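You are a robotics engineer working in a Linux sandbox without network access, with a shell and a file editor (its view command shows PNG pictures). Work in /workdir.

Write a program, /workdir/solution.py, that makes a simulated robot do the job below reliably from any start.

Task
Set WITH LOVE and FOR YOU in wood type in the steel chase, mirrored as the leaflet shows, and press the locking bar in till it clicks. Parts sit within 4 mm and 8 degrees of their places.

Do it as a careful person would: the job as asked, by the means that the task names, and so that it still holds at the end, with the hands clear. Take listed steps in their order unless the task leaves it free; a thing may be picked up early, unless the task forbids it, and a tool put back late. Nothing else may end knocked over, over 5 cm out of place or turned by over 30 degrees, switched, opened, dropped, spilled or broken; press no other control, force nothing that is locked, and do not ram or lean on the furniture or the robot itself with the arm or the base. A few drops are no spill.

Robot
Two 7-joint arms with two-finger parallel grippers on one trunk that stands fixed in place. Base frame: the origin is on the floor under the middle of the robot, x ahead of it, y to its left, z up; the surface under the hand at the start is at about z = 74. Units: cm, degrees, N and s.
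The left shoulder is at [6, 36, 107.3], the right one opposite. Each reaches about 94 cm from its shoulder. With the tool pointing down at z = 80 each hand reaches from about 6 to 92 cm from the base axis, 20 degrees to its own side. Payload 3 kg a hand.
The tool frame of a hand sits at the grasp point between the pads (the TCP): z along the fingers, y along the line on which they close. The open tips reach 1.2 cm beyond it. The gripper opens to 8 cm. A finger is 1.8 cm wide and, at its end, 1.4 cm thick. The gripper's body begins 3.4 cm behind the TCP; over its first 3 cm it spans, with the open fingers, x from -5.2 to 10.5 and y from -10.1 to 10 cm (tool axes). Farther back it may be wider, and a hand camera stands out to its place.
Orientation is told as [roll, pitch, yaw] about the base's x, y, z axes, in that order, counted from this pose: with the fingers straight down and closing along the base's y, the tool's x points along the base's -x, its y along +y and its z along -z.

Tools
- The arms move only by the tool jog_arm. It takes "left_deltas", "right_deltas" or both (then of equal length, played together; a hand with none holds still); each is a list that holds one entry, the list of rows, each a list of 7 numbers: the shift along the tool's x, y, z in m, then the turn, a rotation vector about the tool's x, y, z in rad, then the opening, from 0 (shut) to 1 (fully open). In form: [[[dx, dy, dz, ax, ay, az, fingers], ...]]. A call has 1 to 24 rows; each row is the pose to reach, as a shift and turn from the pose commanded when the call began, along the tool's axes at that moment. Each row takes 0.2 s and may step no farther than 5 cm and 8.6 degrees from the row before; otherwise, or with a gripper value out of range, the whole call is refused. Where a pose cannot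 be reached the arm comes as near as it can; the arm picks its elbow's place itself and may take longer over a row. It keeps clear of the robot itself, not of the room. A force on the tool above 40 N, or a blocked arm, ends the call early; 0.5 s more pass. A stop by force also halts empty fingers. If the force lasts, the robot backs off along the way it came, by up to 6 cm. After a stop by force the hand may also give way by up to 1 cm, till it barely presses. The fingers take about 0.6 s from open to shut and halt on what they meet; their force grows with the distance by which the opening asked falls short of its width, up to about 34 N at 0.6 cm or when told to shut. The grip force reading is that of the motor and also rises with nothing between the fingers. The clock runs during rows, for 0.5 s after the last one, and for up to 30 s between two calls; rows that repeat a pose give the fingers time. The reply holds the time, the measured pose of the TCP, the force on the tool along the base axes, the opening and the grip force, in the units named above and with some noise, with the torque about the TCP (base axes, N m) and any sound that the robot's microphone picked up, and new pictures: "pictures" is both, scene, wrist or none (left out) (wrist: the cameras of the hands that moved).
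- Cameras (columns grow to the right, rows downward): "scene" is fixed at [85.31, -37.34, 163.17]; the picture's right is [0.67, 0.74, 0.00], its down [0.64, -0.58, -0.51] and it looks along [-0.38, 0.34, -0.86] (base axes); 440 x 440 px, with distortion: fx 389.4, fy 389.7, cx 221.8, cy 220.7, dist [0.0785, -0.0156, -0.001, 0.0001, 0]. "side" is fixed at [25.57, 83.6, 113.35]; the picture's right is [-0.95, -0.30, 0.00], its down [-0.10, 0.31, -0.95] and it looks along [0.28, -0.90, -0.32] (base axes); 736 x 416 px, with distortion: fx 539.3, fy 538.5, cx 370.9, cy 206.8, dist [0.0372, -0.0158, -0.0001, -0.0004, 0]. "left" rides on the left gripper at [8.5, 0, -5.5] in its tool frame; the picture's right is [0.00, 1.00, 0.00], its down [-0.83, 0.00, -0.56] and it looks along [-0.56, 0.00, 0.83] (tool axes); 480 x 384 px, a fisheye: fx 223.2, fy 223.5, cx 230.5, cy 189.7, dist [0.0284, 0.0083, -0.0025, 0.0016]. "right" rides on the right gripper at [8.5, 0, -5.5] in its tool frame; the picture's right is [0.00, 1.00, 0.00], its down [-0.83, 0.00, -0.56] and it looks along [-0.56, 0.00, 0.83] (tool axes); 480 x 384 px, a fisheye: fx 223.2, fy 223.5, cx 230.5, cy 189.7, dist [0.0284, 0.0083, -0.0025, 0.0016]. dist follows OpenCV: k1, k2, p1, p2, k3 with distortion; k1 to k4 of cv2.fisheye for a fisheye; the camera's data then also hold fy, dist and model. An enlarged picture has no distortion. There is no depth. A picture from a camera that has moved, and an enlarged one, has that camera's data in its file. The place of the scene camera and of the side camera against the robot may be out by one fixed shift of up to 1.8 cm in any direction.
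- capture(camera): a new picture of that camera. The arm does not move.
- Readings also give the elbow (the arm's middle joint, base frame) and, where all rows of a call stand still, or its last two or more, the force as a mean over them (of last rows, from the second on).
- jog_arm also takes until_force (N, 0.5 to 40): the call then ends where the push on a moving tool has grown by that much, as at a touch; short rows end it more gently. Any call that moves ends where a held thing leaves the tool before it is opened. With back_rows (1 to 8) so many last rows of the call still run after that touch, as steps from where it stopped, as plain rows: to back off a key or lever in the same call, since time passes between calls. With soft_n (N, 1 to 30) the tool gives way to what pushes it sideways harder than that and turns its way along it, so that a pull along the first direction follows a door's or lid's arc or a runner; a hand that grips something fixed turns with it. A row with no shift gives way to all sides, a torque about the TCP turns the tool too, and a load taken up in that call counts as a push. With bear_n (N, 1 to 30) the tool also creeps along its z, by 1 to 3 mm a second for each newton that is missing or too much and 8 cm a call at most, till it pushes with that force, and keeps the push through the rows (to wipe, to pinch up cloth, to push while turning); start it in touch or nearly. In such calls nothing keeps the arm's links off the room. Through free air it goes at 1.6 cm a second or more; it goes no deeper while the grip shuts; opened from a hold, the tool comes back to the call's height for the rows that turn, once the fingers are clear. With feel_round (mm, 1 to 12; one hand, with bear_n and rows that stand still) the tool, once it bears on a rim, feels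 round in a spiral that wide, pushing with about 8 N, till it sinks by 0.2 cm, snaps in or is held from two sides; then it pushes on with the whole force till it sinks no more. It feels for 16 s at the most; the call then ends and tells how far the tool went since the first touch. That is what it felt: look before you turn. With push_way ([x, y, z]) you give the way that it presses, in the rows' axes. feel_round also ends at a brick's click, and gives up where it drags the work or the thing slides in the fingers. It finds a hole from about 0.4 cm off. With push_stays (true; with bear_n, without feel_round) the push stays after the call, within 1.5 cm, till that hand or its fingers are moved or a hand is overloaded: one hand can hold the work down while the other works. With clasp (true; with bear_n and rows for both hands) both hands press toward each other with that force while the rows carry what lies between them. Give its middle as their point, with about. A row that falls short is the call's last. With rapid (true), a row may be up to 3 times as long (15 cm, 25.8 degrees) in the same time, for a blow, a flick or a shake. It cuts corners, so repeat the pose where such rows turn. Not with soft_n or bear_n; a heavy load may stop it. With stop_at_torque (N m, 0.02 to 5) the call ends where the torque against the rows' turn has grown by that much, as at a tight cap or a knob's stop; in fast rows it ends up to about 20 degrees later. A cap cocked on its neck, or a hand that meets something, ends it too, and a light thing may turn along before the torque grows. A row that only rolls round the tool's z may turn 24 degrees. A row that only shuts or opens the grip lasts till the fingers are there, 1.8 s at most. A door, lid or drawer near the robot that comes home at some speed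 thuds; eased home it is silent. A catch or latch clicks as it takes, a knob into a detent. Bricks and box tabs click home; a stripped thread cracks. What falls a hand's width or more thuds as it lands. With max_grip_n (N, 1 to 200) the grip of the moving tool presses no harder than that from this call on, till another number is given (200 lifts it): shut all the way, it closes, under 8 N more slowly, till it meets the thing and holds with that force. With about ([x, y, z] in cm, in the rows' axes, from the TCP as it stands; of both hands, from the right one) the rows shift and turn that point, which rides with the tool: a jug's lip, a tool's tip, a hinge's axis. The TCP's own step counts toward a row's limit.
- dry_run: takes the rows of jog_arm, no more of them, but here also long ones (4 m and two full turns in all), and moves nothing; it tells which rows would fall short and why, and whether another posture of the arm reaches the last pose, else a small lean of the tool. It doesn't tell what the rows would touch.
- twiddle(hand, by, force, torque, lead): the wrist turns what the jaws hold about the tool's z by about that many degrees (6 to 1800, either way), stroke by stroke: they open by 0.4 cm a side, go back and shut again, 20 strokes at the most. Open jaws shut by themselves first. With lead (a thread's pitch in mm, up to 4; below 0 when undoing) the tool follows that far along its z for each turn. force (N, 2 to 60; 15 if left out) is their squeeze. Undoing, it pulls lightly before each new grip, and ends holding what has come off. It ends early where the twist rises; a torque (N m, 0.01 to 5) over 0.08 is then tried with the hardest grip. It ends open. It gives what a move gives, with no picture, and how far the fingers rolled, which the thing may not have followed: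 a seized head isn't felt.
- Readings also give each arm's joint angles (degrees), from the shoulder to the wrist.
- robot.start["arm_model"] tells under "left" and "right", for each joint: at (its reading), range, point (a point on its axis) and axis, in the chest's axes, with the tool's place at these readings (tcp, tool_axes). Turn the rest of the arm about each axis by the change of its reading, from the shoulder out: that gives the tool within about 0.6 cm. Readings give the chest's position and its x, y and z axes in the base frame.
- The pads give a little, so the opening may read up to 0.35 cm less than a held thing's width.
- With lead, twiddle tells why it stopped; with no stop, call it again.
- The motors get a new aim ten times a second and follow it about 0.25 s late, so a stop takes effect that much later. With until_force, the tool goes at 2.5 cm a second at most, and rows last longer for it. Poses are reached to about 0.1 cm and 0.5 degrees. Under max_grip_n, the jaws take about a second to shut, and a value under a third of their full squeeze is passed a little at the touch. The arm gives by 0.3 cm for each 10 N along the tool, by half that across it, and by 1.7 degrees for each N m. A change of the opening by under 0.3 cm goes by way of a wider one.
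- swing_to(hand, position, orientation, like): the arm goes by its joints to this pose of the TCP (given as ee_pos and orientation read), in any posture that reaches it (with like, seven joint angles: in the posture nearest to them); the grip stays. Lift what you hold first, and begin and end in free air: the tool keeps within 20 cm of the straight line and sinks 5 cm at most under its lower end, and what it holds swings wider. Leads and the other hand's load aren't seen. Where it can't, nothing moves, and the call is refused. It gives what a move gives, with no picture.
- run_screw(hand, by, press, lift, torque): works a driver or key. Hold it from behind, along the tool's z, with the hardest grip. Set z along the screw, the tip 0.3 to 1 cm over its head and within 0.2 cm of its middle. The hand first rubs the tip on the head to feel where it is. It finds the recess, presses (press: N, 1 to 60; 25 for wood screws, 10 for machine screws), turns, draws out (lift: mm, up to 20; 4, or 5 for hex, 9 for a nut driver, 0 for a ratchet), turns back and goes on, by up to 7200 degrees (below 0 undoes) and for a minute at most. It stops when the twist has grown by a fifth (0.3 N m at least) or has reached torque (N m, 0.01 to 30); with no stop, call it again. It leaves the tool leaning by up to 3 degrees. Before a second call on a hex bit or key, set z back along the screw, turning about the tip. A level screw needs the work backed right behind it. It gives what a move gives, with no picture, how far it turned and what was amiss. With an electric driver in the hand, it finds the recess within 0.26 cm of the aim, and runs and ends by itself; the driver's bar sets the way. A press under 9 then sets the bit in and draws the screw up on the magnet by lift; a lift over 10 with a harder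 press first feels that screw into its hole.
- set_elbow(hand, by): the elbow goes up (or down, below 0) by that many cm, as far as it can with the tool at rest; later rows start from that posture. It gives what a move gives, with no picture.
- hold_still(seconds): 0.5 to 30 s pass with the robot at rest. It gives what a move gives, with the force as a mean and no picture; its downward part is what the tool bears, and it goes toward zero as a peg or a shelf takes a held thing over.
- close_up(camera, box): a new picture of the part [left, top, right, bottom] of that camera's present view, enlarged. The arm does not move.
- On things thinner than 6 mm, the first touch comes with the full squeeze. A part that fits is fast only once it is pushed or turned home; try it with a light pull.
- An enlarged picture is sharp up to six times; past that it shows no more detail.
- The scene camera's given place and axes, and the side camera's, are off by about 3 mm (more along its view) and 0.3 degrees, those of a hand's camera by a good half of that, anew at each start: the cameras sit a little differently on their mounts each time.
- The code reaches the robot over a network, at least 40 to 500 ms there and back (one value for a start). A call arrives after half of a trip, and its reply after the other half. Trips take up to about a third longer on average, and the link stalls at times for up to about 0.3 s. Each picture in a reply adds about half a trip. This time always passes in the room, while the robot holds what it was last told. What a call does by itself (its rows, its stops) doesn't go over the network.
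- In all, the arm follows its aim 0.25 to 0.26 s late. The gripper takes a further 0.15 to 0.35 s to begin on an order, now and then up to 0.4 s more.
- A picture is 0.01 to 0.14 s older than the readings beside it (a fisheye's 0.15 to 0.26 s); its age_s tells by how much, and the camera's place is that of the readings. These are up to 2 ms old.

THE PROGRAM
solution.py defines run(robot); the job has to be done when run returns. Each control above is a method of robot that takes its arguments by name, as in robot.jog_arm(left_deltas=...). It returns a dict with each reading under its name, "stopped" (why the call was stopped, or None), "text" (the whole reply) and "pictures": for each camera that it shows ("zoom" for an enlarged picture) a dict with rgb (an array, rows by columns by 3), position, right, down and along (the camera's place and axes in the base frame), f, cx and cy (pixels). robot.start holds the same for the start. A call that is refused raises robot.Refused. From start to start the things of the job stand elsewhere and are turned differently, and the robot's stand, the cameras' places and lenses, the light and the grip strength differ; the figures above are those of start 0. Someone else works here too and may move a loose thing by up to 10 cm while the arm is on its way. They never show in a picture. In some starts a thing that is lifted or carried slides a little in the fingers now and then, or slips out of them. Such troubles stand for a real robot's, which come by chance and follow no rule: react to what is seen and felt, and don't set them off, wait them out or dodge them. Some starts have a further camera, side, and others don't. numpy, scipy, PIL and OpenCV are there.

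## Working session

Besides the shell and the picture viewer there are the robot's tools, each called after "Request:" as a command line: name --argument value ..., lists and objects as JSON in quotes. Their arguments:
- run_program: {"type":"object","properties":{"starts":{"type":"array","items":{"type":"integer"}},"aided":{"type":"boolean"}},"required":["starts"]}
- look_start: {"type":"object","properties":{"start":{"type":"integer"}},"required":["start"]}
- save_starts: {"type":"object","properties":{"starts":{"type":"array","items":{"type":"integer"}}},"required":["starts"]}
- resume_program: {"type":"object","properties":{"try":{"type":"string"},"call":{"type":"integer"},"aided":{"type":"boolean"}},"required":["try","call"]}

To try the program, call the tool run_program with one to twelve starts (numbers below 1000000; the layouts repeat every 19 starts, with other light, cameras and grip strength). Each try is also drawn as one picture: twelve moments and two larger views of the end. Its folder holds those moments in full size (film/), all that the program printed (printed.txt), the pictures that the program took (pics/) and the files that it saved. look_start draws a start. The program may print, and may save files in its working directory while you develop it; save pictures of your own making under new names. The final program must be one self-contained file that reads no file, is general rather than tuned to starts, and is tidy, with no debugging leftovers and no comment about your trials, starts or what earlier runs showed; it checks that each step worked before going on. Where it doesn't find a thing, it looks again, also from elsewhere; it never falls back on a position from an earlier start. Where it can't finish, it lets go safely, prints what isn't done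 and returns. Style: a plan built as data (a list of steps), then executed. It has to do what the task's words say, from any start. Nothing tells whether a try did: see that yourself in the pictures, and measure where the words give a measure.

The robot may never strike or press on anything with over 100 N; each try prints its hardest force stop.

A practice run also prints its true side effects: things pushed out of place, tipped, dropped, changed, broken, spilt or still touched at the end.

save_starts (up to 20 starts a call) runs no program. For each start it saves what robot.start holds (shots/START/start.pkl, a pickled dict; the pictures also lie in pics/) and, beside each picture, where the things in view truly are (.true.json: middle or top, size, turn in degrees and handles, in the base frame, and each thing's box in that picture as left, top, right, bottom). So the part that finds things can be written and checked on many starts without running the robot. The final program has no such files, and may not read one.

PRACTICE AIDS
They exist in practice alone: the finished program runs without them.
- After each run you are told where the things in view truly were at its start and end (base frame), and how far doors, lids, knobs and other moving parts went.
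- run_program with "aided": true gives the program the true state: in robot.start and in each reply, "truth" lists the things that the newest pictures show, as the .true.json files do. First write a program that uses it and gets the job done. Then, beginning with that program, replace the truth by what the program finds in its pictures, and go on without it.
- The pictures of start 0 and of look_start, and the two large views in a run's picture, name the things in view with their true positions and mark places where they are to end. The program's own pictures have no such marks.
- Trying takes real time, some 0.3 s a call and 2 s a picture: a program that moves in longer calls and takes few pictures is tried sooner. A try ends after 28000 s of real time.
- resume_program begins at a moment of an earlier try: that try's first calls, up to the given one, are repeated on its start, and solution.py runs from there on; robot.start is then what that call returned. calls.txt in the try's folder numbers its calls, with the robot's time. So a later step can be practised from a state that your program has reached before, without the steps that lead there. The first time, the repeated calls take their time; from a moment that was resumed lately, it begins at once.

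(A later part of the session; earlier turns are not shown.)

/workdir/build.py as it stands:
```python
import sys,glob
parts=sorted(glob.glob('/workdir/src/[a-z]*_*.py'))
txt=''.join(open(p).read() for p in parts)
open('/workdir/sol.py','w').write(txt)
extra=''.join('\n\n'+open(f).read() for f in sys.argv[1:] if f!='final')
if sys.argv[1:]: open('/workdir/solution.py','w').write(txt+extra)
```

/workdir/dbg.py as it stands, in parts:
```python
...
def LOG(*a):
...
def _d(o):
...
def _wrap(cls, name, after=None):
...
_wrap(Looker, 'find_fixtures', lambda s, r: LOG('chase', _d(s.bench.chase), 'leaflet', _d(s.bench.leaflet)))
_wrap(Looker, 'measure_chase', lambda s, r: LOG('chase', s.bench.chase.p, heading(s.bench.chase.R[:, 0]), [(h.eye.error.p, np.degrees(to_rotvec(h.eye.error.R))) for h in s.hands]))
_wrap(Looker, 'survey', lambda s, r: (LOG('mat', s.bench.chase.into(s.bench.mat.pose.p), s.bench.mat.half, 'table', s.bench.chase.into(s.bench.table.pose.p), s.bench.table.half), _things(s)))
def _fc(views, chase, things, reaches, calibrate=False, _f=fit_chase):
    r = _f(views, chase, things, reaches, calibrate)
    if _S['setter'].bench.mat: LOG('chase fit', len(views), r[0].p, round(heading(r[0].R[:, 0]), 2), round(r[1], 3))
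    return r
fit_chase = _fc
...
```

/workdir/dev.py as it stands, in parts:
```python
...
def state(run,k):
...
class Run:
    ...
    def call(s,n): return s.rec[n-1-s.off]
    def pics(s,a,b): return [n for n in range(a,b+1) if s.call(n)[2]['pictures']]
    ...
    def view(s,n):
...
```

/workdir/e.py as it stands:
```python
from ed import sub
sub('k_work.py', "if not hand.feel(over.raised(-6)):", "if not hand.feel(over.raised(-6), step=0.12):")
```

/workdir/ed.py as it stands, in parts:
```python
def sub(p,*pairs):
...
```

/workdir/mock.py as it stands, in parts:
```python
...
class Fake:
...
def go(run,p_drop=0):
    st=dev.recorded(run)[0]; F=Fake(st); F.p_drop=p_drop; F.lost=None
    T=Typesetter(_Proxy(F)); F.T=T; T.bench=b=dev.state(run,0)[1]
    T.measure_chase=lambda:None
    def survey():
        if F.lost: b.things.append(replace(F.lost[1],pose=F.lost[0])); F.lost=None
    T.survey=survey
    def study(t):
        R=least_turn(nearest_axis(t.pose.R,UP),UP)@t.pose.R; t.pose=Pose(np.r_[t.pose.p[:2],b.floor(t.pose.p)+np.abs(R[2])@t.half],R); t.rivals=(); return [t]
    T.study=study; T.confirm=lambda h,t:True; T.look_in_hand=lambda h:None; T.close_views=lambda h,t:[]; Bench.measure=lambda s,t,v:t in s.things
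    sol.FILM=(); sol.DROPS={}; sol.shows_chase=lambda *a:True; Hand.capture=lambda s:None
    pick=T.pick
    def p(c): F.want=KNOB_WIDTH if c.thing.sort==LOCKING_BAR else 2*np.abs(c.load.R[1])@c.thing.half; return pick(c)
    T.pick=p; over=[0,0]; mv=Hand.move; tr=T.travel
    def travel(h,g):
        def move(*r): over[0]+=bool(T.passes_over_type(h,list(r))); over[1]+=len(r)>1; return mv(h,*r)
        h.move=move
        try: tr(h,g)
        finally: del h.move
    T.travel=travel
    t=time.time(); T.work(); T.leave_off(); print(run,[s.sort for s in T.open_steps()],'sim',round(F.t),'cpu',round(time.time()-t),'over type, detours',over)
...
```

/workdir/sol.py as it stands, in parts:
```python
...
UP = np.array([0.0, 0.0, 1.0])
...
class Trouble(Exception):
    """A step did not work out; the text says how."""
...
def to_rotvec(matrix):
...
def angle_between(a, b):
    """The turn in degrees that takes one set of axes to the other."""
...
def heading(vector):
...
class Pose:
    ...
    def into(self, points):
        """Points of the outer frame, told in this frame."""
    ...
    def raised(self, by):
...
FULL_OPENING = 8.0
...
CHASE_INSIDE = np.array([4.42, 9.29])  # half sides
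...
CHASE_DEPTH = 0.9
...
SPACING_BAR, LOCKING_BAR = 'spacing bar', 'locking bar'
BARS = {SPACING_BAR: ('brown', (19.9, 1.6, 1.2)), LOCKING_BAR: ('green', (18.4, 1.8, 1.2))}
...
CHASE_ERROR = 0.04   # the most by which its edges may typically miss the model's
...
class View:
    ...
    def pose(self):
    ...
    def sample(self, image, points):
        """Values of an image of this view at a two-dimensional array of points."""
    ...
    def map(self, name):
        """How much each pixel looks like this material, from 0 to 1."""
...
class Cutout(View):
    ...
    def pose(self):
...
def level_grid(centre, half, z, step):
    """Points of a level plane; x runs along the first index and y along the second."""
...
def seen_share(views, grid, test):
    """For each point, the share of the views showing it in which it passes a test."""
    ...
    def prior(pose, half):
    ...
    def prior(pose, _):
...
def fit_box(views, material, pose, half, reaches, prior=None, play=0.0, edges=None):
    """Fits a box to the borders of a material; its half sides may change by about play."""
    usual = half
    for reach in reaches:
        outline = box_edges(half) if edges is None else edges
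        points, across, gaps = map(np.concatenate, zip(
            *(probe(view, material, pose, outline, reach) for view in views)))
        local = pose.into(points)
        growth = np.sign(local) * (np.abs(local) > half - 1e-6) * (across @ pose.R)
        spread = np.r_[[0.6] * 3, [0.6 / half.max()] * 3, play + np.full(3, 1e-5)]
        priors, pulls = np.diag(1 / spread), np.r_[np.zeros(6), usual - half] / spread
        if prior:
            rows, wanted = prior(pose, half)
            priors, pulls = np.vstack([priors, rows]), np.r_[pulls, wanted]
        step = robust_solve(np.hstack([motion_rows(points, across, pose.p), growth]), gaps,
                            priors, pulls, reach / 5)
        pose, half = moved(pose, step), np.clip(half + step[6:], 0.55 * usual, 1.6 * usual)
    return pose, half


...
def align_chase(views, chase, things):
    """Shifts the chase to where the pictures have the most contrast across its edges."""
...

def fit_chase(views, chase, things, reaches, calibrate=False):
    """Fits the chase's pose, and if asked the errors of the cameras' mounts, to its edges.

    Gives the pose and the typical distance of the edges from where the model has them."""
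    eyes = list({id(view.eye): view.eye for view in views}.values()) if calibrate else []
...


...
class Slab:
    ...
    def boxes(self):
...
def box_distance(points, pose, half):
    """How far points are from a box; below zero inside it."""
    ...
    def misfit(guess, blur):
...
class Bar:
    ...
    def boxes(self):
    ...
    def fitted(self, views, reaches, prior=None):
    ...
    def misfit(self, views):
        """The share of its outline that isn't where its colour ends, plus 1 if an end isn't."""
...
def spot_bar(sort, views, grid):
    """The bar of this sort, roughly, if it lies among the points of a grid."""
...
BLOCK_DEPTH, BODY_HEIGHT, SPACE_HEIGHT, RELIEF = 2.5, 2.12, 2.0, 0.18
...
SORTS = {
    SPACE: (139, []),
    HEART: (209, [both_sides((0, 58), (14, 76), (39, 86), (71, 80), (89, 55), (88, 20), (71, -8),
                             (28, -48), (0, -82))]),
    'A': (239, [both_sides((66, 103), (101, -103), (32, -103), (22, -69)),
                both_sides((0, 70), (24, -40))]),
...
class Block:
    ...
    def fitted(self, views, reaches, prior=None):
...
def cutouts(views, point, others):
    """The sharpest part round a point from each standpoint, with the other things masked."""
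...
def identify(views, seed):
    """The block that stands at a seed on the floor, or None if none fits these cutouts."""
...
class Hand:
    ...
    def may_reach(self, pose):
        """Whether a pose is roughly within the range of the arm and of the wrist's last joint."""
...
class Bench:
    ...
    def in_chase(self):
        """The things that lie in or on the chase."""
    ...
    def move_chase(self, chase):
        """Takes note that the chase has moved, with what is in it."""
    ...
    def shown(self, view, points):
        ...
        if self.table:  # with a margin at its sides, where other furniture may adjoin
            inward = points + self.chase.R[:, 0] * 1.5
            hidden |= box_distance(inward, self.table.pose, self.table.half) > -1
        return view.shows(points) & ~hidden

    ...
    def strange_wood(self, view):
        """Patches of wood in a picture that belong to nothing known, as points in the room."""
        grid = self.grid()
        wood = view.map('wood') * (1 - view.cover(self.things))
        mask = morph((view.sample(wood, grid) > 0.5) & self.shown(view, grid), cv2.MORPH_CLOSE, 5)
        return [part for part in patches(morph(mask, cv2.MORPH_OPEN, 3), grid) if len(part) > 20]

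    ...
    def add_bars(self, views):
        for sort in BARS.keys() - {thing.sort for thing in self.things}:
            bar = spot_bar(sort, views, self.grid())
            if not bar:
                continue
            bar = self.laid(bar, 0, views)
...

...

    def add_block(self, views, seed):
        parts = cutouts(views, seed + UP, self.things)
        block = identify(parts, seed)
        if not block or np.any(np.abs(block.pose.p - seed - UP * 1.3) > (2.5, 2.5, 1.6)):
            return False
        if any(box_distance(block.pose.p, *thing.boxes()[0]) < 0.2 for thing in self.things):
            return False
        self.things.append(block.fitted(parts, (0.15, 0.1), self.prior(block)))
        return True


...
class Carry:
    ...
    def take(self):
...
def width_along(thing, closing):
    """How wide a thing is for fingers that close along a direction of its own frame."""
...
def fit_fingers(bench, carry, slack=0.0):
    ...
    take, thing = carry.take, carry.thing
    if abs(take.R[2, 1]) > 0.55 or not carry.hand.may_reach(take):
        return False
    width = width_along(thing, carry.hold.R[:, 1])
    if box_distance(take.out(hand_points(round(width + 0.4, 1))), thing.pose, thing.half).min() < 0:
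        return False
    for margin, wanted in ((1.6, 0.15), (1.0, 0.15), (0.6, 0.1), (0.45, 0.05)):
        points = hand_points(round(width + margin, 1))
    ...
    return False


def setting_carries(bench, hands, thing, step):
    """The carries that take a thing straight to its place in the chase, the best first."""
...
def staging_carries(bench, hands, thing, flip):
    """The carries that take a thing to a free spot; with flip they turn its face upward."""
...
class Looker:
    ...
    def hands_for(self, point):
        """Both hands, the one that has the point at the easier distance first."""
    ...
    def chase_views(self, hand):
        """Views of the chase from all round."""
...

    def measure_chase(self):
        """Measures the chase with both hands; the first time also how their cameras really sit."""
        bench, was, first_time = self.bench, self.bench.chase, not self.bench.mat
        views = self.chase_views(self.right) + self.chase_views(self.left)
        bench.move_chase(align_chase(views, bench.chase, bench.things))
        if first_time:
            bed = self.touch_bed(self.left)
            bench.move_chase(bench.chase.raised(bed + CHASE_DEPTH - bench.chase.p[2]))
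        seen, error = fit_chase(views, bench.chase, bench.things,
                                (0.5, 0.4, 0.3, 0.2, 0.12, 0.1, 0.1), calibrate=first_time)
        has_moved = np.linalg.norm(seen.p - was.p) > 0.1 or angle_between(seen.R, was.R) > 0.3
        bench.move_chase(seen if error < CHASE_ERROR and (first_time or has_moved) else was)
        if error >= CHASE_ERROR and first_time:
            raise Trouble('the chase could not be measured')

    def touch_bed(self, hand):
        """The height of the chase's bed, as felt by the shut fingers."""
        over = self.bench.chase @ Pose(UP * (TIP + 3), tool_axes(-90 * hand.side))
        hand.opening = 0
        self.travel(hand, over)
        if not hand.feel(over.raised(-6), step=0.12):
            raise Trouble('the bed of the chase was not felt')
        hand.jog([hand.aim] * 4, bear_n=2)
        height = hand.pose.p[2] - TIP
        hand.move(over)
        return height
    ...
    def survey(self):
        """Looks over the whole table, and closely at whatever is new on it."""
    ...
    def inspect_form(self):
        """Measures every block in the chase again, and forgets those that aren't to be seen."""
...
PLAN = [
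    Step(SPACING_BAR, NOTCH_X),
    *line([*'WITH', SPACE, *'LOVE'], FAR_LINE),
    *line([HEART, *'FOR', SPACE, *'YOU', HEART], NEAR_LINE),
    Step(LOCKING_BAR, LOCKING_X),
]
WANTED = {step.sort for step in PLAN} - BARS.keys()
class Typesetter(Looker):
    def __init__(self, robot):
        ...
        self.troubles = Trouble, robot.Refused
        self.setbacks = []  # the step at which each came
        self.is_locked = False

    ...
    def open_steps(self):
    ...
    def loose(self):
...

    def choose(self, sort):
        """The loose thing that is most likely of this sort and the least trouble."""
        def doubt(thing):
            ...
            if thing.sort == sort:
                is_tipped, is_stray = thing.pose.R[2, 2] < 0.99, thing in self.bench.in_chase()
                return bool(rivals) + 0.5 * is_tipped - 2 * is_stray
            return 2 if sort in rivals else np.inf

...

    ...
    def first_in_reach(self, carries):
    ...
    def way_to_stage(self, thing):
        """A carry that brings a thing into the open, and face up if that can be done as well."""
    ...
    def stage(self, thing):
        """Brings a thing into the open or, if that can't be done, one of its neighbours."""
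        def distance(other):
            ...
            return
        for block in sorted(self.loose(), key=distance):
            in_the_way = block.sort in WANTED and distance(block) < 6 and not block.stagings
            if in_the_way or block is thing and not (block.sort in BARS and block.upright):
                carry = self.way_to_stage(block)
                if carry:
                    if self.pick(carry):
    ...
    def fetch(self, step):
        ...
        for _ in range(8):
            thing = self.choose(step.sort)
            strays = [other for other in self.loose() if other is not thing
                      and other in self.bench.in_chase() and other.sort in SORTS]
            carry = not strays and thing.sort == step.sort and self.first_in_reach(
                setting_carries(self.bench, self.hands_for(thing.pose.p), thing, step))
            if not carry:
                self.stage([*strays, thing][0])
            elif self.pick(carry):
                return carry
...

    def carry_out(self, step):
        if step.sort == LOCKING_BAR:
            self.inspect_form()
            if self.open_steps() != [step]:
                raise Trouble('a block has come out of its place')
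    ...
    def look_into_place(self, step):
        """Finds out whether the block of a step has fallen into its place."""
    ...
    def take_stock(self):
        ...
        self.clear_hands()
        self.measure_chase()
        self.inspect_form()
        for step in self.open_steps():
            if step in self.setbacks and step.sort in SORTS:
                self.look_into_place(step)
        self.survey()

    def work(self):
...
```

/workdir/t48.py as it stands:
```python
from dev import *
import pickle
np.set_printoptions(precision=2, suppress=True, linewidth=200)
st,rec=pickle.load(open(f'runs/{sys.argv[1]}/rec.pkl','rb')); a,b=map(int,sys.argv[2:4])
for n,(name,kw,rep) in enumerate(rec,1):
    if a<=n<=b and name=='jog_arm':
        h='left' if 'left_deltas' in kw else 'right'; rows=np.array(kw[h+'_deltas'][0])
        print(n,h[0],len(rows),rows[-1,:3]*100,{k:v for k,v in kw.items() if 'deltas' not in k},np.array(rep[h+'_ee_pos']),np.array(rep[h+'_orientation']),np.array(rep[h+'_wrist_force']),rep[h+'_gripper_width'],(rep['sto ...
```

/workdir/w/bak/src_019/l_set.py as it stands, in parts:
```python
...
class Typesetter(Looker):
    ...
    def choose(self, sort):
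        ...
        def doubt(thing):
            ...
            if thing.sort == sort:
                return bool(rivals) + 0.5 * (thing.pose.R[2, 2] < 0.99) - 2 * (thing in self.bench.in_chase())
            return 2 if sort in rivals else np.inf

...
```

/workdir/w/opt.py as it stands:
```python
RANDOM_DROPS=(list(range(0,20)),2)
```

View /workdir/w/a.png

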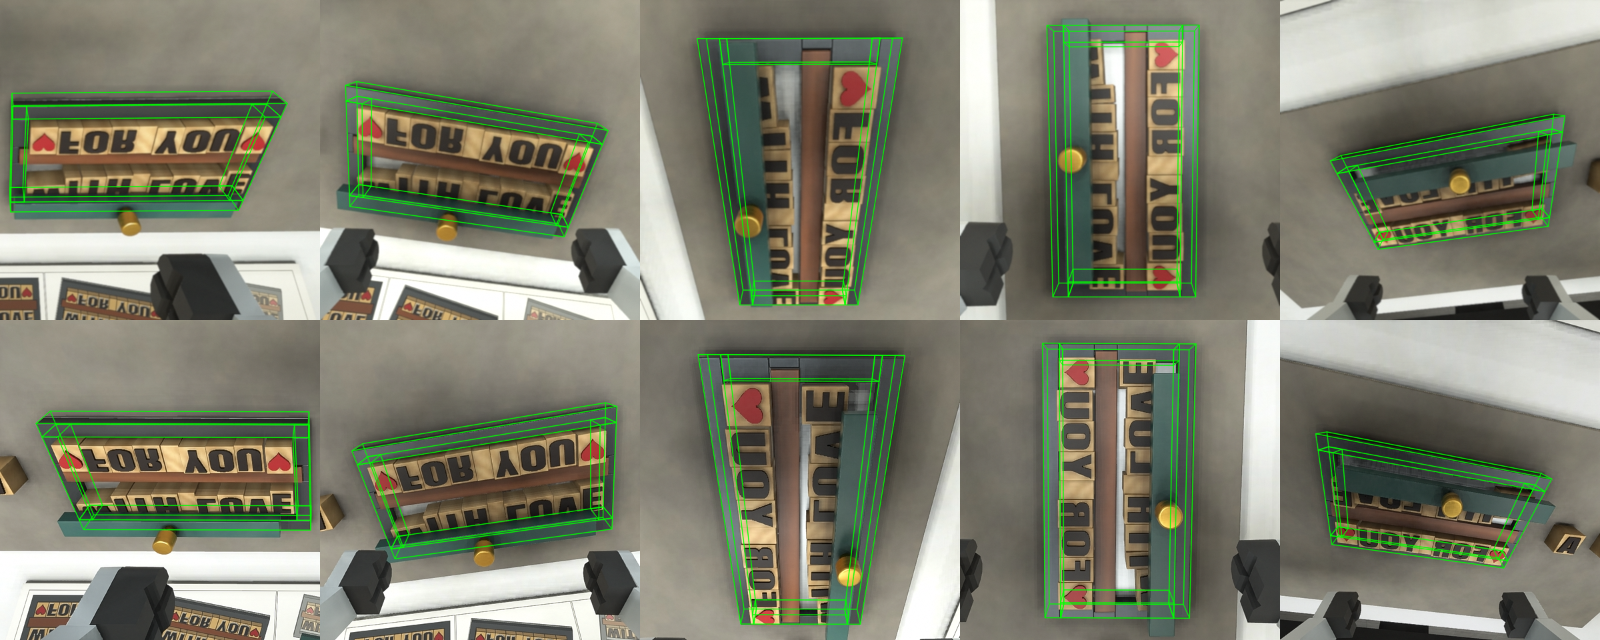

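```bash
cd /workdir && for d in runs/01[789]* runs/022*; do grep -m1 -o 'table \[.*' $d/log.txt; done | awk '{$1=$1};1' | sort | uniq -c | sort -rn | head -30; grep -h 'study slab' runs/01[789]*/log.txt runs/022*/log.txt | grep -o 'slab@\[[^]]*\]' | awk '{gsub(/slab@\[|\]/,""); printf "%.0f %.0f\n",$1,$2}' | sort | uniq -c | sort -rn | head -20; cat ed.py
```

```text
      4 table [13.25 0. -0. ] [36.75 52. 50. ]
      4 table [13.25 -0.13 0. ] [36.75 51.88 50. ]
      4 table [13.25 -0.12 0. ] [36.75 51.88 50. ]
      3 table [13.25 -0.12 -0. ] [36.75 51.88 50. ]
      3 table [13.25 -0. 0. ] [36.75 52. 50. ]
      2 table [13.12 0. 0. ] [36.88 52. 50. ]
      2 table [13.12 0. -0. ] [36.88 52. 50. ]
      1 table [13.25 0.13 0. ] [36.75 51.88 50. ]
      1 table [13.25 0.12 -0. ] [36.75 51.88 50. ]
      1 table [13.25 0. 0. ] [36.75 52. 50. ]
      1 table [13.25 -0. -0. ] [36.75 52. 50. ]
      1 table [13.13 0.13 0. ] [36.88 51.88 50. ]
      1 table [13.13 0. 0. ] [36.88 52. 50. ]
      1 table [13.13 0. -0. ] [36.88 52. 50. ]
      1 table [13.13 -0.13 -0. ] [36.88 51.88 50. ]
      1 table [13.13 -0. 0. ] [36.88 52. 50. ]
      1 table [13.12 -0.13 0. ] [36.88 51.88 50. ]
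      1 table [13.12 -0.13 -0. ] [36.88 51.88 50. ]
      1 table [13.12 -0.12 0. ] [36.88 51.88 50. ]
      1 table [13.12 -0. -0. ] [36.88 52. 50. ]
     33 29 -50
     24 65 21
     11 57 35
      9 36 36
      7 35 -50
      6 56 -8
      6 39 -50
      6 30 -50
      5 24 -60
      5 24 -50
      4 55 5
      4 54 9
      4 51 4
      4 51 -2
      4 50 9
      4 50 7
      4 40 27
      4 34 -55
      3 57 3
      3 56 18
def sub(p,*pairs):
    p='/workdir/src/'+p if '/' not in p else p
    t=open(p).read()
    for a,b in zip(pairs[::2],pairs[1::2]):
        assert t.count(a)==1,(p,a,t.count(a))
        t=t.replace(a,b)
    open(p,'w').write(t)
```

```bash
cd /workdir && python3 - <<'E'
from ed import sub
sub('i_bench.py',
'''            inward = points + self.chase.R[:, 0] * 1.5
            hidden |= box_distance(inward, self.table.pose, self.table.half) > -1
''','''            inward = points + self.chase.R[:, 0] * 3.5
            hidden |= box_distance(inward, self.table.pose, self.table.half) > -3
''',
'''            bar = spot_bar(sort, views, self.grid())
            if not bar:
''','''            grid = self.grid()
            bar = spot_bar(sort, views, grid) or spot_bar(sort, views, grid + UP * BODY_HEIGHT)
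            if not bar:
''',
'''    def add_block(self, views, seed):
        parts = cutouts(views, seed + UP, self.things)
        block = identify(parts, seed)
        if not block or np.any(np.abs(block.pose.p - seed - UP * 1.3) > (2.5, 2.5, 1.6)):
            return False
        if any(box_distance(block.pose.p, *thing.boxes()[0]) < 0.2 for thing in self.things):
            return False
        self.things.append(block.fitted(parts, (0.15, 0.1), self.prior(block)))
        return True
''','''    def add_rider(self, views):
        """Adds a block that lies on top of the type: only there do the views agree so high up."""
        top = self.chase.p[2] - CHASE_DEPTH + BODY_HEIGHT + RELIEF
        grid = level_grid(self.chase.p[:2], CHASE_INSIDE, top + 2, 0.1)
        shares = [seen_share(views, grid, lambda view: view.sample(view.map(material), grid))
                  for material in ('wood', 'face')]
        votes = cv2.GaussianBlur(np.max(shares, axis=0) ** 4, (0, 0), 6)
        seeds = grid[votes > max(0.25, 0.8 * votes.max())] - 2 * UP
        for seed in seeds[::len(seeds) // 5 + 1]:
            if self.add_block(views, seed):
                self.things[-1].is_studied = True
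                return

    def add_block(self, views, seed):
        parts = cutouts(views, seed + UP, self.things)
        block = identify(parts, seed)
        if not block or np.any(np.abs(block.pose.p - seed - UP * 1.3) > (2.5, 2.5, 1.6)):
            return False
        if any(box_distance(block.pose.p, *thing.boxes()[0]) < 0.2 for thing in self.things):
            return False
        self.things.append(block.fitted(parts, (0.15, 0.1), self.prior(block)))
        return True
''')
sub('d_chase.py',
'def fit_chase(views, chase, things, reaches, calibrate=False):','def fit_chase(views, chase, things, calibrate=False):',
'''    for reach in reaches:
        rows, gaps = [], []''','''    for reach in (0.5, 0.4, 0.3, 0.2, 0.12, 0.1, 0.1):
        rows, gaps = [], []''')
sub('k_work.py',
'''    def measure_chase(self):
        """Measures the chase with both hands; the first time also how their cameras really sit."""
        bench, was, first_time = self.bench, self.bench.chase, not self.bench.mat
        views = self.chase_views(self.right) + self.chase_views(self.left)
        bench.move_chase(align_chase(views, bench.chase, bench.things))
        if first_time:
            bed = self.touch_bed(self.left)
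            bench.move_chase(bench.chase.raised(bed + CHASE_DEPTH - bench.chase.p[2]))
        seen, error = fit_chase(views, bench.chase, bench.things,
                                (0.5, 0.4, 0.3, 0.2, 0.12, 0.1, 0.1), calibrate=first_time)
        has_moved = np.linalg.norm(seen.p - was.p) > 0.1 or angle_between(seen.R, was.R) > 0.3
        bench.move_chase(seen if error < CHASE_ERROR and (first_time or has_moved) else was)
        if error >= CHASE_ERROR and first_time:
            raise Trouble('the chase could not be measured')
''','''    def measure_chase(self):
        """Measures the empty chase with both hands, and with it how their cameras really sit."""
        bench = self.bench
        views = self.chase_views(self.right) + self.chase_views(self.left)
        bench.chase = align_chase(views, bench.chase, [])
        rim = self.touch_bed(self.left) + CHASE_DEPTH
        seen, error = fit_chase(views, bench.chase.raised(rim - bench.chase.p[2]), [], True)
        if error >= CHASE_ERROR:
            raise Trouble('the chase could not be measured')
        bench.chase = seen

    def check_chase(self):
        """Finds out whether the chase has moved, and where to. Gives the views of it."""
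        bench, was = self.bench, self.bench.chase
        views = self.chase_views(self.right) + self.chase_views(self.left)
        aligned = align_chase(views, bench.chase, bench.things)
        for start in [was, aligned] if bench.in_chase() else [aligned]:
            bench.move_chase(start)
            seen, error = fit_chase(views, start, bench.things)
            has_moved = np.linalg.norm(seen.p - was.p) > 0.1 or angle_between(seen.R, was.R) > 0.3
            if error < CHASE_ERROR and not has_moved:
                break
        bench.move_chase(seen if error < CHASE_ERROR and has_moved else was)
        return views
''')
sub('j_ways.py',
'''    if abs(take.R[2, 1]) > 0.55 or not carry.hand.may_reach(take):
        return False
    width = width_along(thing, carry.hold.R[:, 1])
''','''    width = width_along(thing, carry.hold.R[:, 1])
    if abs(take.R[2, 1]) > 0.55 or width > FULL_OPENING - 2 or not carry.hand.may_reach(take):
        return False
''')
sub('l_set.py',
'''        self.setbacks = []  # the step at which each came
''','''        self.begun = []     # the steps that have been tried
        self.setbacks = []  # the step at which each came
''',
'''    def choose(self, sort):
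''','''    def strays(self):
        """What lies in or on the chase without being at home there, the uppermost first."""
        return sorted((thing for thing in self.loose() if thing in self.bench.in_chase()),
                      key=lambda thing: -thing.pose.p[2])

    def choose(self, sort):
''',
'''                is_tipped, is_stray = thing.pose.R[2, 2] < 0.99, thing in self.bench.in_chase()
                return bool(rivals) + 0.5 * is_tipped - 2 * is_stray
''','''                return bool(rivals) + 0.5 * (thing.pose.R[2, 2] < 0.99)
''',
'''        for block in sorted(self.loose(), key=distance):
            in_the_way = block.sort in WANTED and distance(block) < 6 and not block.stagings
            if in_the_way or block is thing and not (block.sort in BARS and block.upright):
                carry = self.way_to_stage(block)
''','''        may_help = thing.sort in SORTS or not thing.upright or thing in self.strays()
        for other in sorted(self.loose(), key=distance):
            in_the_way = other.sort in WANTED and distance(other) < 6 and not other.stagings
            if in_the_way or other is thing and may_help:
                carry = self.way_to_stage(other)
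''',
'''            thing = self.choose(step.sort)
            strays = [other for other in self.loose() if other is not thing
                      and other in self.bench.in_chase() and other.sort in SORTS]
            carry = not strays and thing.sort == step.sort and self.first_in_reach(
                setting_carries(self.bench, self.hands_for(thing.pose.p), thing, step))
            if not carry:
                self.stage([*strays, thing][0])
''','''            chosen = [] if self.strays() else [self.choose(step.sort)]
            thing, *more = self.strays() or chosen
            carry = not more and thing.sort == step.sort and self.first_in_reach(
                setting_carries(self.bench, self.hands_for(thing.pose.p), thing, step))
            if not carry:
                self.stage(thing)
''',
'''    def carry_out(self, step):
        if step.sort == LOCKING_BAR:
''','''    def carry_out(self, step):
        self.begun.append(step)
        if step.sort == LOCKING_BAR:
''',
'''        self.measure_chase()
        self.inspect_form()
        for step in self.open_steps():
            if step in self.setbacks and step.sort in SORTS:
                self.look_into_place(step)
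        self.survey()
''','''        if self.bench.mat:
            views = self.check_chase()
            self.inspect_form()
            self.bench.add_rider(views)
        else:
            self.measure_chase()
        for step in self.open_steps():
            if step in self.begun and step.sort in SORTS:
                self.look_into_place(step)
        self.survey()
''')
sub('./dbg.py',
"_wrap(Looker, 'measure_chase', lambda s, r: LOG('chase', s.bench.chase.p, heading(s.bench.chase.R[:, 0]), [(h.eye.error.p, np.degrees(to_rotvec(h.eye.error.R))) for h in s.hands]))",
"""_wrap(Looker, 'measure_chase', lambda s, r: LOG('chase', s.bench.chase.p, heading(s.bench.chase.R[:, 0]), [(h.eye.error.p, np.degrees(to_rotvec(h.eye.error.R))) for h in s.hands]))
_wrap(Looker, 'check_chase', lambda s, r: LOG('chase', s.bench.chase.p, heading(s.bench.chase.R[:, 0])))
def _ar(self, views, _f=Bench.add_rider):
    n = len(self.things); _f(self, views)
    if len(self.things) > n: LOG('RIDER', _d(self.things[-1]))
Bench.add_rider = _ar""",
"""def _fc(views, chase, things, reaches, calibrate=False, _f=fit_chase):
    r = _f(views, chase, things, reaches, calibrate)""","""def _fc(views, chase, things, calibrate=False, _f=fit_chase):
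    r = _f(views, chase, things, calibrate)""")
sub('./mock.py',"T.measure_chase=lambda:None","T.check_chase=lambda:[]; Bench.add_rider=lambda s,v:None")
E
python3 build.py; awk 'length>100' src/[a-z]*_*.py
cat > t66.py <<'E'
"""replay add_rider on the recorded chase views: t66.py RUN:a:b:state ..."""
from dev import *
from sol import *
import time
np.set_printoptions(precision=2, suppress=True, linewidth=220)
for a in sys.argv[1:]:
    run,a,k=a.split(':'); R=Run(run,int(k)); B=R.bench; a=int(a)
    views=[R.view(c) for c in R.pics(a,a+45) if R.call(c)[0]=='close_up'][:10]
    B.things=B.in_chase(); n=len(B.things); t=time.time(); B.add_rider(views)
    print(run,a,[(b.sort,B.chase.into(b.pose.p),round(b.pose.R[2,2],2),[r.sort for r in b.rivals]) for b in B.things[n:]],round(time.time()-t))
E
OMP_NUM_THREADS=1 python3 t66.py 022_start48:585:7 022_start48:1314:16 022_start48:1657:16 022_start113:1288:19 022_start113:1396:19 022_start200:811:13 019_start112:282:1 018_start103:736:7 019_start114:2444:19
```

```text
022_start48 585 [('O', array([2.06, 0.43, 2.35]), np.float64(0.98), [])] 7
022_start48 1314 [('O', array([2.56, 0.29, 2.29]), np.float64(0.97), [])] 7
022_start48 1657 [('O', array([2.57, 0.28, 2.27]), np.float64(0.97), [])] 12
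022_start113 1288 [] 9
022_start113 1396 [] 10
022_start200 811 [] 1
019_start112 282 [('W', array([ 4.75, -8.03,  1.31]), np.float64(-1.0), ['W'])] 2
018_start103 736 [('H', array([5.02, 5.43, 1.32]), np.float64(-1.0), ['O', 'U', 'U', 'V', 'V'])] 3
019_start114 2444 [] 17
```

```bash
cd /workdir && cat > t67.py <<'E'
from dev import *
from sol import *
np.set_printoptions(precision=2, suppress=True, linewidth=220)
R=Run('022_start113',19); B=R.bench; T0=[t for t in B.things if t.sort!=LOCKING_BAR]
for a,b in ((1347,1366),(1458,1478),(1479,1501),(1567,1588)):
    B.things=list(T0); wide=[R.view(c) for c in R.pics(a,b) if R.call(c)[0]=='capture']; B.add_bars(wide)
    print(len(wide),[(t.sort,t.pose.p,heading(t.pose.R[:,0]),t.pose.R[2,2],t.misfit(wide)) for t in B.things if t not in T0])
bar=B.things[-1]
class L(Looker):
    def __init__(s): s.bench=B; s.right,s.left=0,1
    def chase_views(s,h): return [] if h else [R.view(c) for c in R.pics(1630,1665) if R.call(c)[0]=='close_up']
L().check_chase(); print(B.chase.p)
# is there a way to stage it?
T=object.__new__(Typesetter); T.bench=B
class Rb: start=R.st
hands=[Hand(Rb,n) for n in ('left','right')]
c=next(staging_carries(B,hands,bar,False),None); print(c and (c.hand.name,c.take.p,c.opening,c.target.p,heading(c.target.R[:,0])))
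c=next(setting_carries(B,hands,bar,PLAN[-1]),None); print(c and (c.hand.name,c.take.p,c.opening,c.target.p))
E
OMP_NUM_THREADS=1 python3 t67.py
```

```text
6 [('locking bar', array([56.43, -0.72, 78.04]), np.float64(89.70096603247072), np.float64(0.9999676056001949), np.float64(0.18010752688172038))]
6 [('locking bar', array([56.44, -0.72, 78.04]), np.float64(89.73300635781457), np.float64(0.9999826250300355), np.float64(0.16935483870967738))]
6 [('locking bar', array([56.44, -0.72, 78.06]), np.float64(89.71052671773472), np.float64(0.9999955140060953), np.float64(0.16935483870967738))]
6 [('locking bar', array([56.4 , -0.68, 78.04]), np.float64(89.73277545589022), np.float64(0.9999819498932174), np.float64(0.18010752688172038))]
[53.3   0.5  76.12]
('left', array([56.4 , -0.7 , 80.54]), 3.2, array([41.28, -0.45, 75.52]), np.float64(-90.00000000000001))
('left', array([56.15, -0.7 , 80.19]), 3.2, array([56.7 ,  0.5 , 75.82]))
```

```bash
cd /workdir && for d in runs/022*; do grep -B7 '!! the fingers met' $d/log.txt | grep '> pick\|jog\|= True\|!!' | cut -c1-200 | sed "s#^#${d#runs/022_start} #"; done; grep -h -m1 '\] mat ' runs/022_start48/log.txt runs/022_start202/log.txt
```

```text
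113 [ 527  699.8]  > pick left space@[55.45  2.93 76.47] tilt90 yaw-91.9 take [54.61  2.96 77.18] yaw-181.9 lean50.0 roll0.0 open1.8 leave [53.8  17.73 77.07] yaw-160.0 lean-30.0 roll0.0
113 [ 530  708.5]   = True space@[55.43  2.95 76.47] tilt90 yaw-89.9 in chase [2.13 2.45 0.35] mf 0.03
113 [ 535  715.5]     jog {'until_force': 3.0} [54.6   2.97 77.29] [ -0.4  49.9 179.8] F [-0.5  0.5  0.5] w 1.87 stopped in row 9 (left hand): the force on the tool changed by as much as was asked; the c
113 [ 535  715.5] !! the fingers met something on the way to the space
200 [ 399  611.1] > pick left O@[55.31 13.87 75.97] tilt0 yaw-18.1 take [55.26 13.89 77.51] yaw-18.1 lean0.0 roll-0.0 open4.1 leave [54.68  4.62 77.81] yaw-89.9 lean-0.0 roll0.0
200 [ 401  614.6]  = True O@[55.33 13.89 75.97] tilt0 yaw-18.2 in chase [ 2.01 13.32 -0.14] mf 0.04
200 [ 405  621.4]    jog {'until_force': 3.0} [55.31 13.8  77.42] [ -0.2   0.  -18. ] F [ 0.9  1.4 -0.2] w 4.06 stopped in row 9 (left hand): the force on the tool changed by as much as was asked; the c
200 [ 405  621.4] !! the fingers met something on the way to the O
202 [ 628  775.7]  > pick left U@[58.7  17.52 76.  ] tilt90 yaw-89.6 rivO(1),R(1),H(1) take [58.56 16.69 76.71] yaw-99.5 lean50.0 roll-0.0 open4.1 leave [57.92 17.17 77.11] yaw40.0 lean-30.0 roll-0.0
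202 [ 630  779.5]   = True U@[58.73 17.58 76.01] tilt90 yaw73.8 rivO(1),R(1),H(1) in chase [ 0.4  17.08 -0.1 ] mf 0.00
202 [ 635  785.0]     jog {'until_force': 3.0} [58.6  16.61 77.49] [  0.1  50.  -99.7] F [-0.1  0.2  1. ] w 4.09 stopped in row 7 (left hand): the force on the tool changed by as much as was asked; the c
202 [ 635  785.0] !! the fingers met something on the way to the U
202 [ 789  976.5]  > pick left H@[59.72 28.01 76.  ] tilt90 yaw-8.2 rivR(1) take [59.56 27.19 76.71] yaw-101.2 lean50.0 roll0.0 open4.1 leave [58.42 28.56 77.11] yaw-100.0 lean-30.0 roll0.0
202 [ 792  984.7]   = True H@[59.77 28.05 76.01] tilt90 yaw-94.2 rivR(1) in chase [ 1.44 27.54 -0.1 ] mf 0.01
202 [ 797  990.5]     jog {'until_force': 3.0} [59.67 27.17 77.14] [  -0.2   49.8 -100.3] F [ 0.1  0.  -0.4] w 4.15 stopped in row 9 (left hand): the force on the tool changed by as much as was asked; the
202 [ 797  990.5] !! the fingers met something on the way to the H
48 [ 465  659.6] > pick left O@[55.33 13.81 75.97] tilt0 yaw-17.6 take [55.28 13.83 77.51] yaw-17.6 lean-0.0 roll-0.0 open4.1 leave [54.67  4.6  77.81] yaw-90.0 lean-0.0 roll0.0
48 [ 467  662.9]  = True O@[55.28 13.85 75.97] tilt0 yaw-18.1 in chase [ 1.94 13.31 -0.14] mf 0.04
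48 [ 472  670.1]    jog {'until_force': 3.0} [55.29 13.97 77.43] [ -0.2  -0.2 -17.9] F [ 0.5  0.1 -0.3] w 4.1 stopped in row 9 (left hand): the force on the tool changed by as much as was asked; the c
48 [ 472  670.1] !! the fingers met something on the way to the O
[ 169  249.1] mat [-3.96  0.   -1.65] [13.99 30.91  0.45] table [13.12 -0.13 -0.  ] [36.88 51.88 50.  ]
[ 164  195.3] mat [-3.97  0.02 -1.65] [14.   31.01  0.45] table [13.13  0.    0.  ] [36.88 52.   50.  ]
```

```bash
cd /workdir && ./lq 022_start202 560 840 200 | grep -v 'mat\|chase' | head -70; python3 t48.py 022_start202 628 637; python3 t48.py 022_start202 792 799;  OMP_NUM_THREADS=1 python3 t54.py 022_start202 400 4 612-632 785-793
```

```text
569 inspect sp 0.0,0.0 0; W 0.0,0.0 -0; I -0.0,-0.0 -0; T -0.0,-0.1 -0 mf [0.0, 0.0, 0.0, 0.1, 0.4, 0.4, 0.0, 0.0, 0.0, 0.2, 0.3, 0.4, 0.3, 0.0, 0.0, 0.2, 0.0, 0.3, 0.4, 0.4, 0.0]
569 > look_into_place H
572 = False [0.4, 0.4, 0.3, 0.4, 0.4, 0.4]
572 > survey
596 > study slab@[ 34.3 -50. 75.4] [1.5 1.5 1.4] x[1. 0. 0.]
608 = [] mf 0.0
608 > study R@[63.3 27.4 75.9] tilt90 yaw-149 rivR(1),Y(1),Y(1),S(1),T(1)
622 = [R@[63.3 27.5 75.9] tilt90 yaw-13 rivH(1),U(1),R(1),U(1)] mf 0.0
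622 T@[59.6 -3.2 76.2] yaw-90
622 U@[58.7 17.5 76. ] tilt90 yaw-89 rivO(1),R(1),H(1)
622 R@[63.3 27.5 75.9] tilt90 yaw-13 rivH(1),U(1),R(1),U(1)
622 ==== STEP 4 H [ 1.3 -1.5]
628 > pick left U@[58.7 17.5 76. ] tilt90 yaw-89 rivO(1),R(1),H(1) take [58.5 16.6 76.7] yaw-99 lean50.0 open4.1 leave [57.9 17.1 77.1] yaw40 lean-30.0
630 = True U@[58.7 17.5 76.0] tilt90 yaw73 rivO(1),R(1),H(1) mf 0.0
635 jog 3.0} [58.6 16.6 77.4] [ 0.1 50. -99.7] F [-0.1 0.2 1. ] w 4.0 STOP7
635 !! the fingers met something on the way to the U
677 inspect sp 0.0,0.0 0; W 0.0,0.0 0; I -0.0,0.0 -0; T -0.0,0.0 -0 mf [0.0, 0.0, 0.0, 0.1, 0.5, 0.4, 0.0, 0.0, 0.0, 0.2, 0.3, 0.4, 0.3, 0.0, 0.0, 0.0, 0.0, 0.2, 0.4, 0.4, 0.0]
677 > look_into_place H
680 = False [0.4, 0.4, 0.3, 0.4, 0.4, 0.4]
680 > survey
700 > study slab@[ 34.5 -50. 75.4] [1.5 1.5 1.4] x[1. 0. 0.]
712 = [] mf 0.4
712 ==== STEP 4 H [ 1.3 -1.5]
714 > pick left U@[58.7 17.5 76.0] tilt90 yaw73 rivO(1),R(1),H(1) take [58.6 17.1 77. ] yaw80 lean-25.0 open4.1 leave [57.5 17.2 76.9] yaw-160 lean50.0
716 = True U@[58.6 17.4 76. ] tilt90 yaw81 rivO(1),R(1),H(1) mf 0.0
720 > pick right U@[58.6 17.4 76. ] tilt90 yaw81 rivO(1),R(1),H(1) take [58.5 17.0 77. ] yaw80 lean-25.0 open4.1 leave [57.5 17.2 76.9] yaw-160 lean50.0
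722 = True U@[58.8 17.5 76.0] tilt90 yaw144 rivO(1),R(1),H(1) mf 0.0
733 > put_down right [58.3 17.5 76.2] yaw-160 lean15.0
736 jog 2.5} [57.6 17.3 76.9] [ 0.4 50.1 -159.8] F [0.8 0.4 0.2] w 2.4 STOP12
741 > study U@[58.4 17.5 76.2] tilt15 yaw-160 rivO(-0),R(-0),H(-0)
755 = [U@[58.3 17.5 75.9] yaw-159] mf 0.0
756 > pick left R@[63.3 27.5 75.9] tilt90 yaw-13 rivH(1),U(1),R(1),U(1) take [63.3 27.5 76.4] yaw-45 open4.1 leave [59.8 28.0 76.4] yaw-100
758 = True R@[63.3 27.5 75.9] tilt90 yaw166 rivH(1),U(1),R(1),U(1) mf 0.0
768 > put_down left [59.8 28.0 75.9] yaw-100 lean-90.0
771 jog 2.5} [59.7 28.0 76.4] [ 0.1 0.1 -100.3] F [0.8 0.8 0.8] w 2.4 STOP12
776 > study R@[59.7 28.0 75.9] tilt90 yaw-18 rivH(1),U(1),R(1),U(1)
788 = [H@[59.7 28.0 76. ] tilt90 yaw-8 rivR(1)] mf 0.0
789 > pick left H@[59.7 28.0 76. ] tilt90 yaw-8 rivR(1) take [59.5 27.1 76.7] yaw-101 lean50.0 open4.1 leave [58.4 28.5 77.1] yaw-100 lean-30.0
792 = True H@[59.7 28.0 76.0] tilt90 yaw-94 rivR(1) mf 0.0
797 jog 3.0} [59.6 27.1 77.1] [ -0.2 49.8 -100.3] F [ 0.1 0. -0.4] w 4.1 STOP9
797 !! the fingers met something on the way to the H
840 inspect sp 0.0,0.0 0; W -0.0,-0.0 0; I -0.0,-0.0 0; T 0.0,-0.0 0 mf [0.0, 0.0, 0.0, 0.2, 0.5, 0.4, 0.0, 0.0, 0.0, 0.2, 0.3, 0.4, 0.3, 0.0, 0.0, 0.0, 0.0, 0.2, 0.4, 0.4, 0.0]
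840 > look_into_place H
629 l 15 [-21.61 -35.3   20.52] {} [58.65 16.9  82.81] [  0.2  50.1 -99.4] [-0.2 -0.2 -0.4] 4.09 
632 l 3 [-3.07 -0.04  2.39] {} [58.53 16.61 78.83] [ -0.2  49.7 -99.9] [ 0.  -0.8 -0.8] 4.09 
633 l 2 [0.06 0.01 0.03] {} [58.6  16.7  78.95] [ -0.2  49.6 -99.9] [ 0.4 -0.7  1.1] 4.09 
634 l 2 [ 0.   -0.01  0.03] {} [58.57 16.66 78.91] [  0.1  50.1 -99.7] [ 0.5 -0.8 -0.1] 4.09 
635 l 9 [-1.66  0.    1.44] {'until_force': 3.0} [58.6  16.61 77.49] [  0.1  50.  -99.7] [-0.1  0.2  1. ] 4.09 stopped in row 7 (
636 l 8 [ 3.06  0.   -2.57] {} [58.51 16.64 81.57] [  0.1  50.1 -99.7] [-0.3 -0.3  0.4] 4.09 
637 l 15 [ 36.77 -27.22   9.91] {} [ 36.87  52.01 103.4 ] [-0.1  0.   0.3] [ 1.  -0.3  0.8] 4.09 
794 l 3 [-2.86  0.05  2.48] {} [59.63 27.39 78.88] [   0.1   50.3 -100.5] [-0.7  0.1 -0.9] 4.15 
795 l 2 [-0.03  0.01 -0.06] {} [59.66 27.26 78.89] [  -0.2   49.8 -100.8] [0.3 0.4 0. ] 4.15 
796 l 2 [-0.01 -0.01 -0.02] {} [59.69 27.28 78.91] [  -0.2   49.8 -100.3] [-1.1  0.1 -0.6] 4.15 
797 l 9 [-1.7  -0.02  1.39] {'until_force': 3.0} [59.67 27.17 77.14] [  -0.2   49.8 -100.3] [ 0.1  0.  -0.4] 4.15 stopped in row 9 (
798 l 8 [ 3.06  0.   -2.58] {} [59.53 27.14 81.13] [   0.2   50.2 -100. ] [ 0.9 -0.9  0.1] 4.15 
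799 l 15 [ 30.13 -26.64   1.43] {} [ 36.81  52.16 103.22] [ 0.1 -0.1 -0.2] [-0.9 -0.2  0.4] 4.15 
8
```

View /workdir/w/a.png

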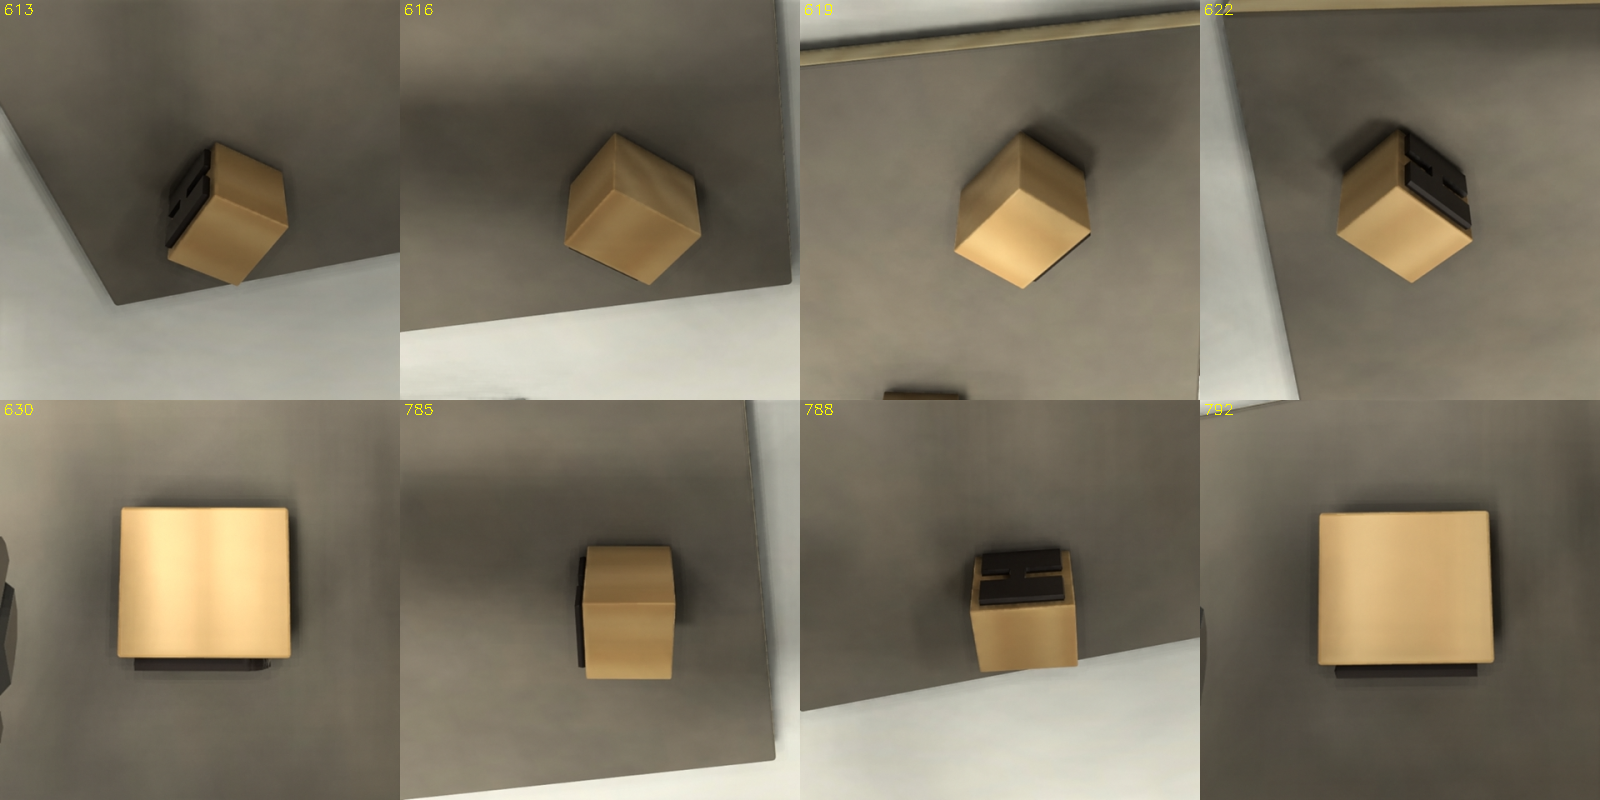

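```bash
cd /workdir && python3 - <<'E'
from dev import *
R=Run('022_start202')
for c in (632,634,635,636,794,796,797,798):
    r=R.call(c)[2]; print(c,r['t'],r['left_joint angles'],r['left_elbow'],r['left_torque'],r['left_wrist_force'])
print(R.call(635)[2]['text'][-700:])
n,B,H=state('022_start202',4)
for t in B.things: print(t.sort,t.pose.p.round(1))
E
```

```text
632 781.0 [27.1, 41.2, 6.1, 106.0, -53.0, 69.9, -31.1] [29.68, 22.97, 125.81] [-0.01, 0.01, -0.03] [0.0, -0.8, -0.8]
634 783.0 [27.3, 41.2, 6.0, 106.0, -53.3, 70.1, -30.8] [29.43, 22.64, 125.69] [0.03, 0.04, -0.01] [0.5, -0.8, -0.1]
635 785.0 [27.5, 43.1, 5.7, 105.1, -53.6, 69.3, -30.1] [30.06, 22.49, 124.79] [-0.06, -0.02, -0.01] [-0.1, 0.2, 1.0]
636 787.2 [27.2, 37.8, 6.3, 107.4, -52.4, 71.5, -32.3] [28.78, 23.6, 127.24] [0.01, -0.01, -0.03] [-0.3, -0.3, 0.4]
794 986.1 [4.6, 38.1, 18.5, 115.0, -69.3, 68.6, -28.4] [31.38, 31.38, 127.42] [-0.02, 0.0, 0.03] [-0.7, 0.1, -0.9]
796 988.0 [4.4, 38.1, 18.7, 114.7, -68.6, 68.6, -28.7] [31.12, 31.28, 127.39] [-0.04, 0.01, 0.02] [-1.1, 0.1, -0.6]
797 990.5 [5.1, 40.6, 18.0, 113.5, -69.5, 68.1, -27.5] [32.27, 31.22, 126.09] [0.01, 0.01, -0.05] [0.1, 0.0, -0.4]
798 992.7 [4.6, 35.0, 19.0, 116.1, -67.2, 69.4, -29.9] [30.1, 31.31, 128.87] [0.0, -0.05, -0.01] [0.9, -0.9, 0.1]
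 43.1, 5.7, 105.1, -53.6, 69.3, -30.1]
left_elbow: [30.06, 22.49, 124.79]
right_ee_pos: [37.07, -51.96, 103.29]
right_orientation: [0.1, -0.2, -0.1]
right_wrist_force: [-0.7, -0.2, -0.4]
right_torque: [-0.04, -0.03, 0.0]
right_gripper_width: 7.99
right_gripper_force: 0.0
right_joint angles: [1.7, -37.6, -28.4, 156.1, -19.6, 59.3, -11.1]
right_elbow: [-7.53, -40.28, 136.72]
left joints allow a turn about the tool's z of: [180.0, -210.0]
chest position: [0.01, 0.0, 107.32]
chest axes: [[1.0, 0.0, 0.0], [0.0, 1.0, 0.0], [0.0, 0.0, 1.0]]
stopped in row 7 (left hand): the force on the tool changed by as much as was asked; the commanded pose now lies on the row's line, as far along as the tool got
locking bar [42.5  0.6 75.5]
L [ 67.6 -17.4  76. ]
V [ 64.1 -24.4  76. ]
O [70.4  8.3 75.1]
Y [40.9 26.4 76. ]
O [45.9 29.3 76. ]
S [ 57.9 -21.   76. ]
E [70.7  4.4 75.1]
space [ 70.4 -11.7  75. ]
O [37.8 13.8 75.1]
R [36.9 21.7 75.1]
heart [66.9 -2.6 76. ]
heart [ 62.9 -36.8  75.1]
space [35.9 -2.1 75. ]
A [ 57.9 -15.2  76. ]
E [70.5 -5.5 75. ]
R [70.6 13.7 75.1]
R [71.3 26.2 75.1]
spacing bar [57.4  0.6 75.8]
W [59.6 -7.2 76.3]
I [59.6 -4.9 76.3]
T [59.7 -3.1 76.3]
```

```bash
cd /workdir && printf "RANDOM_DROPS=(list(range(1,19)),2)\nLOCK_DROP=True\n" > w/opt.py; python3 build.py dbg.py w/opt.py; cp -r src w/bak/src_023
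```

```text
(no output)
```

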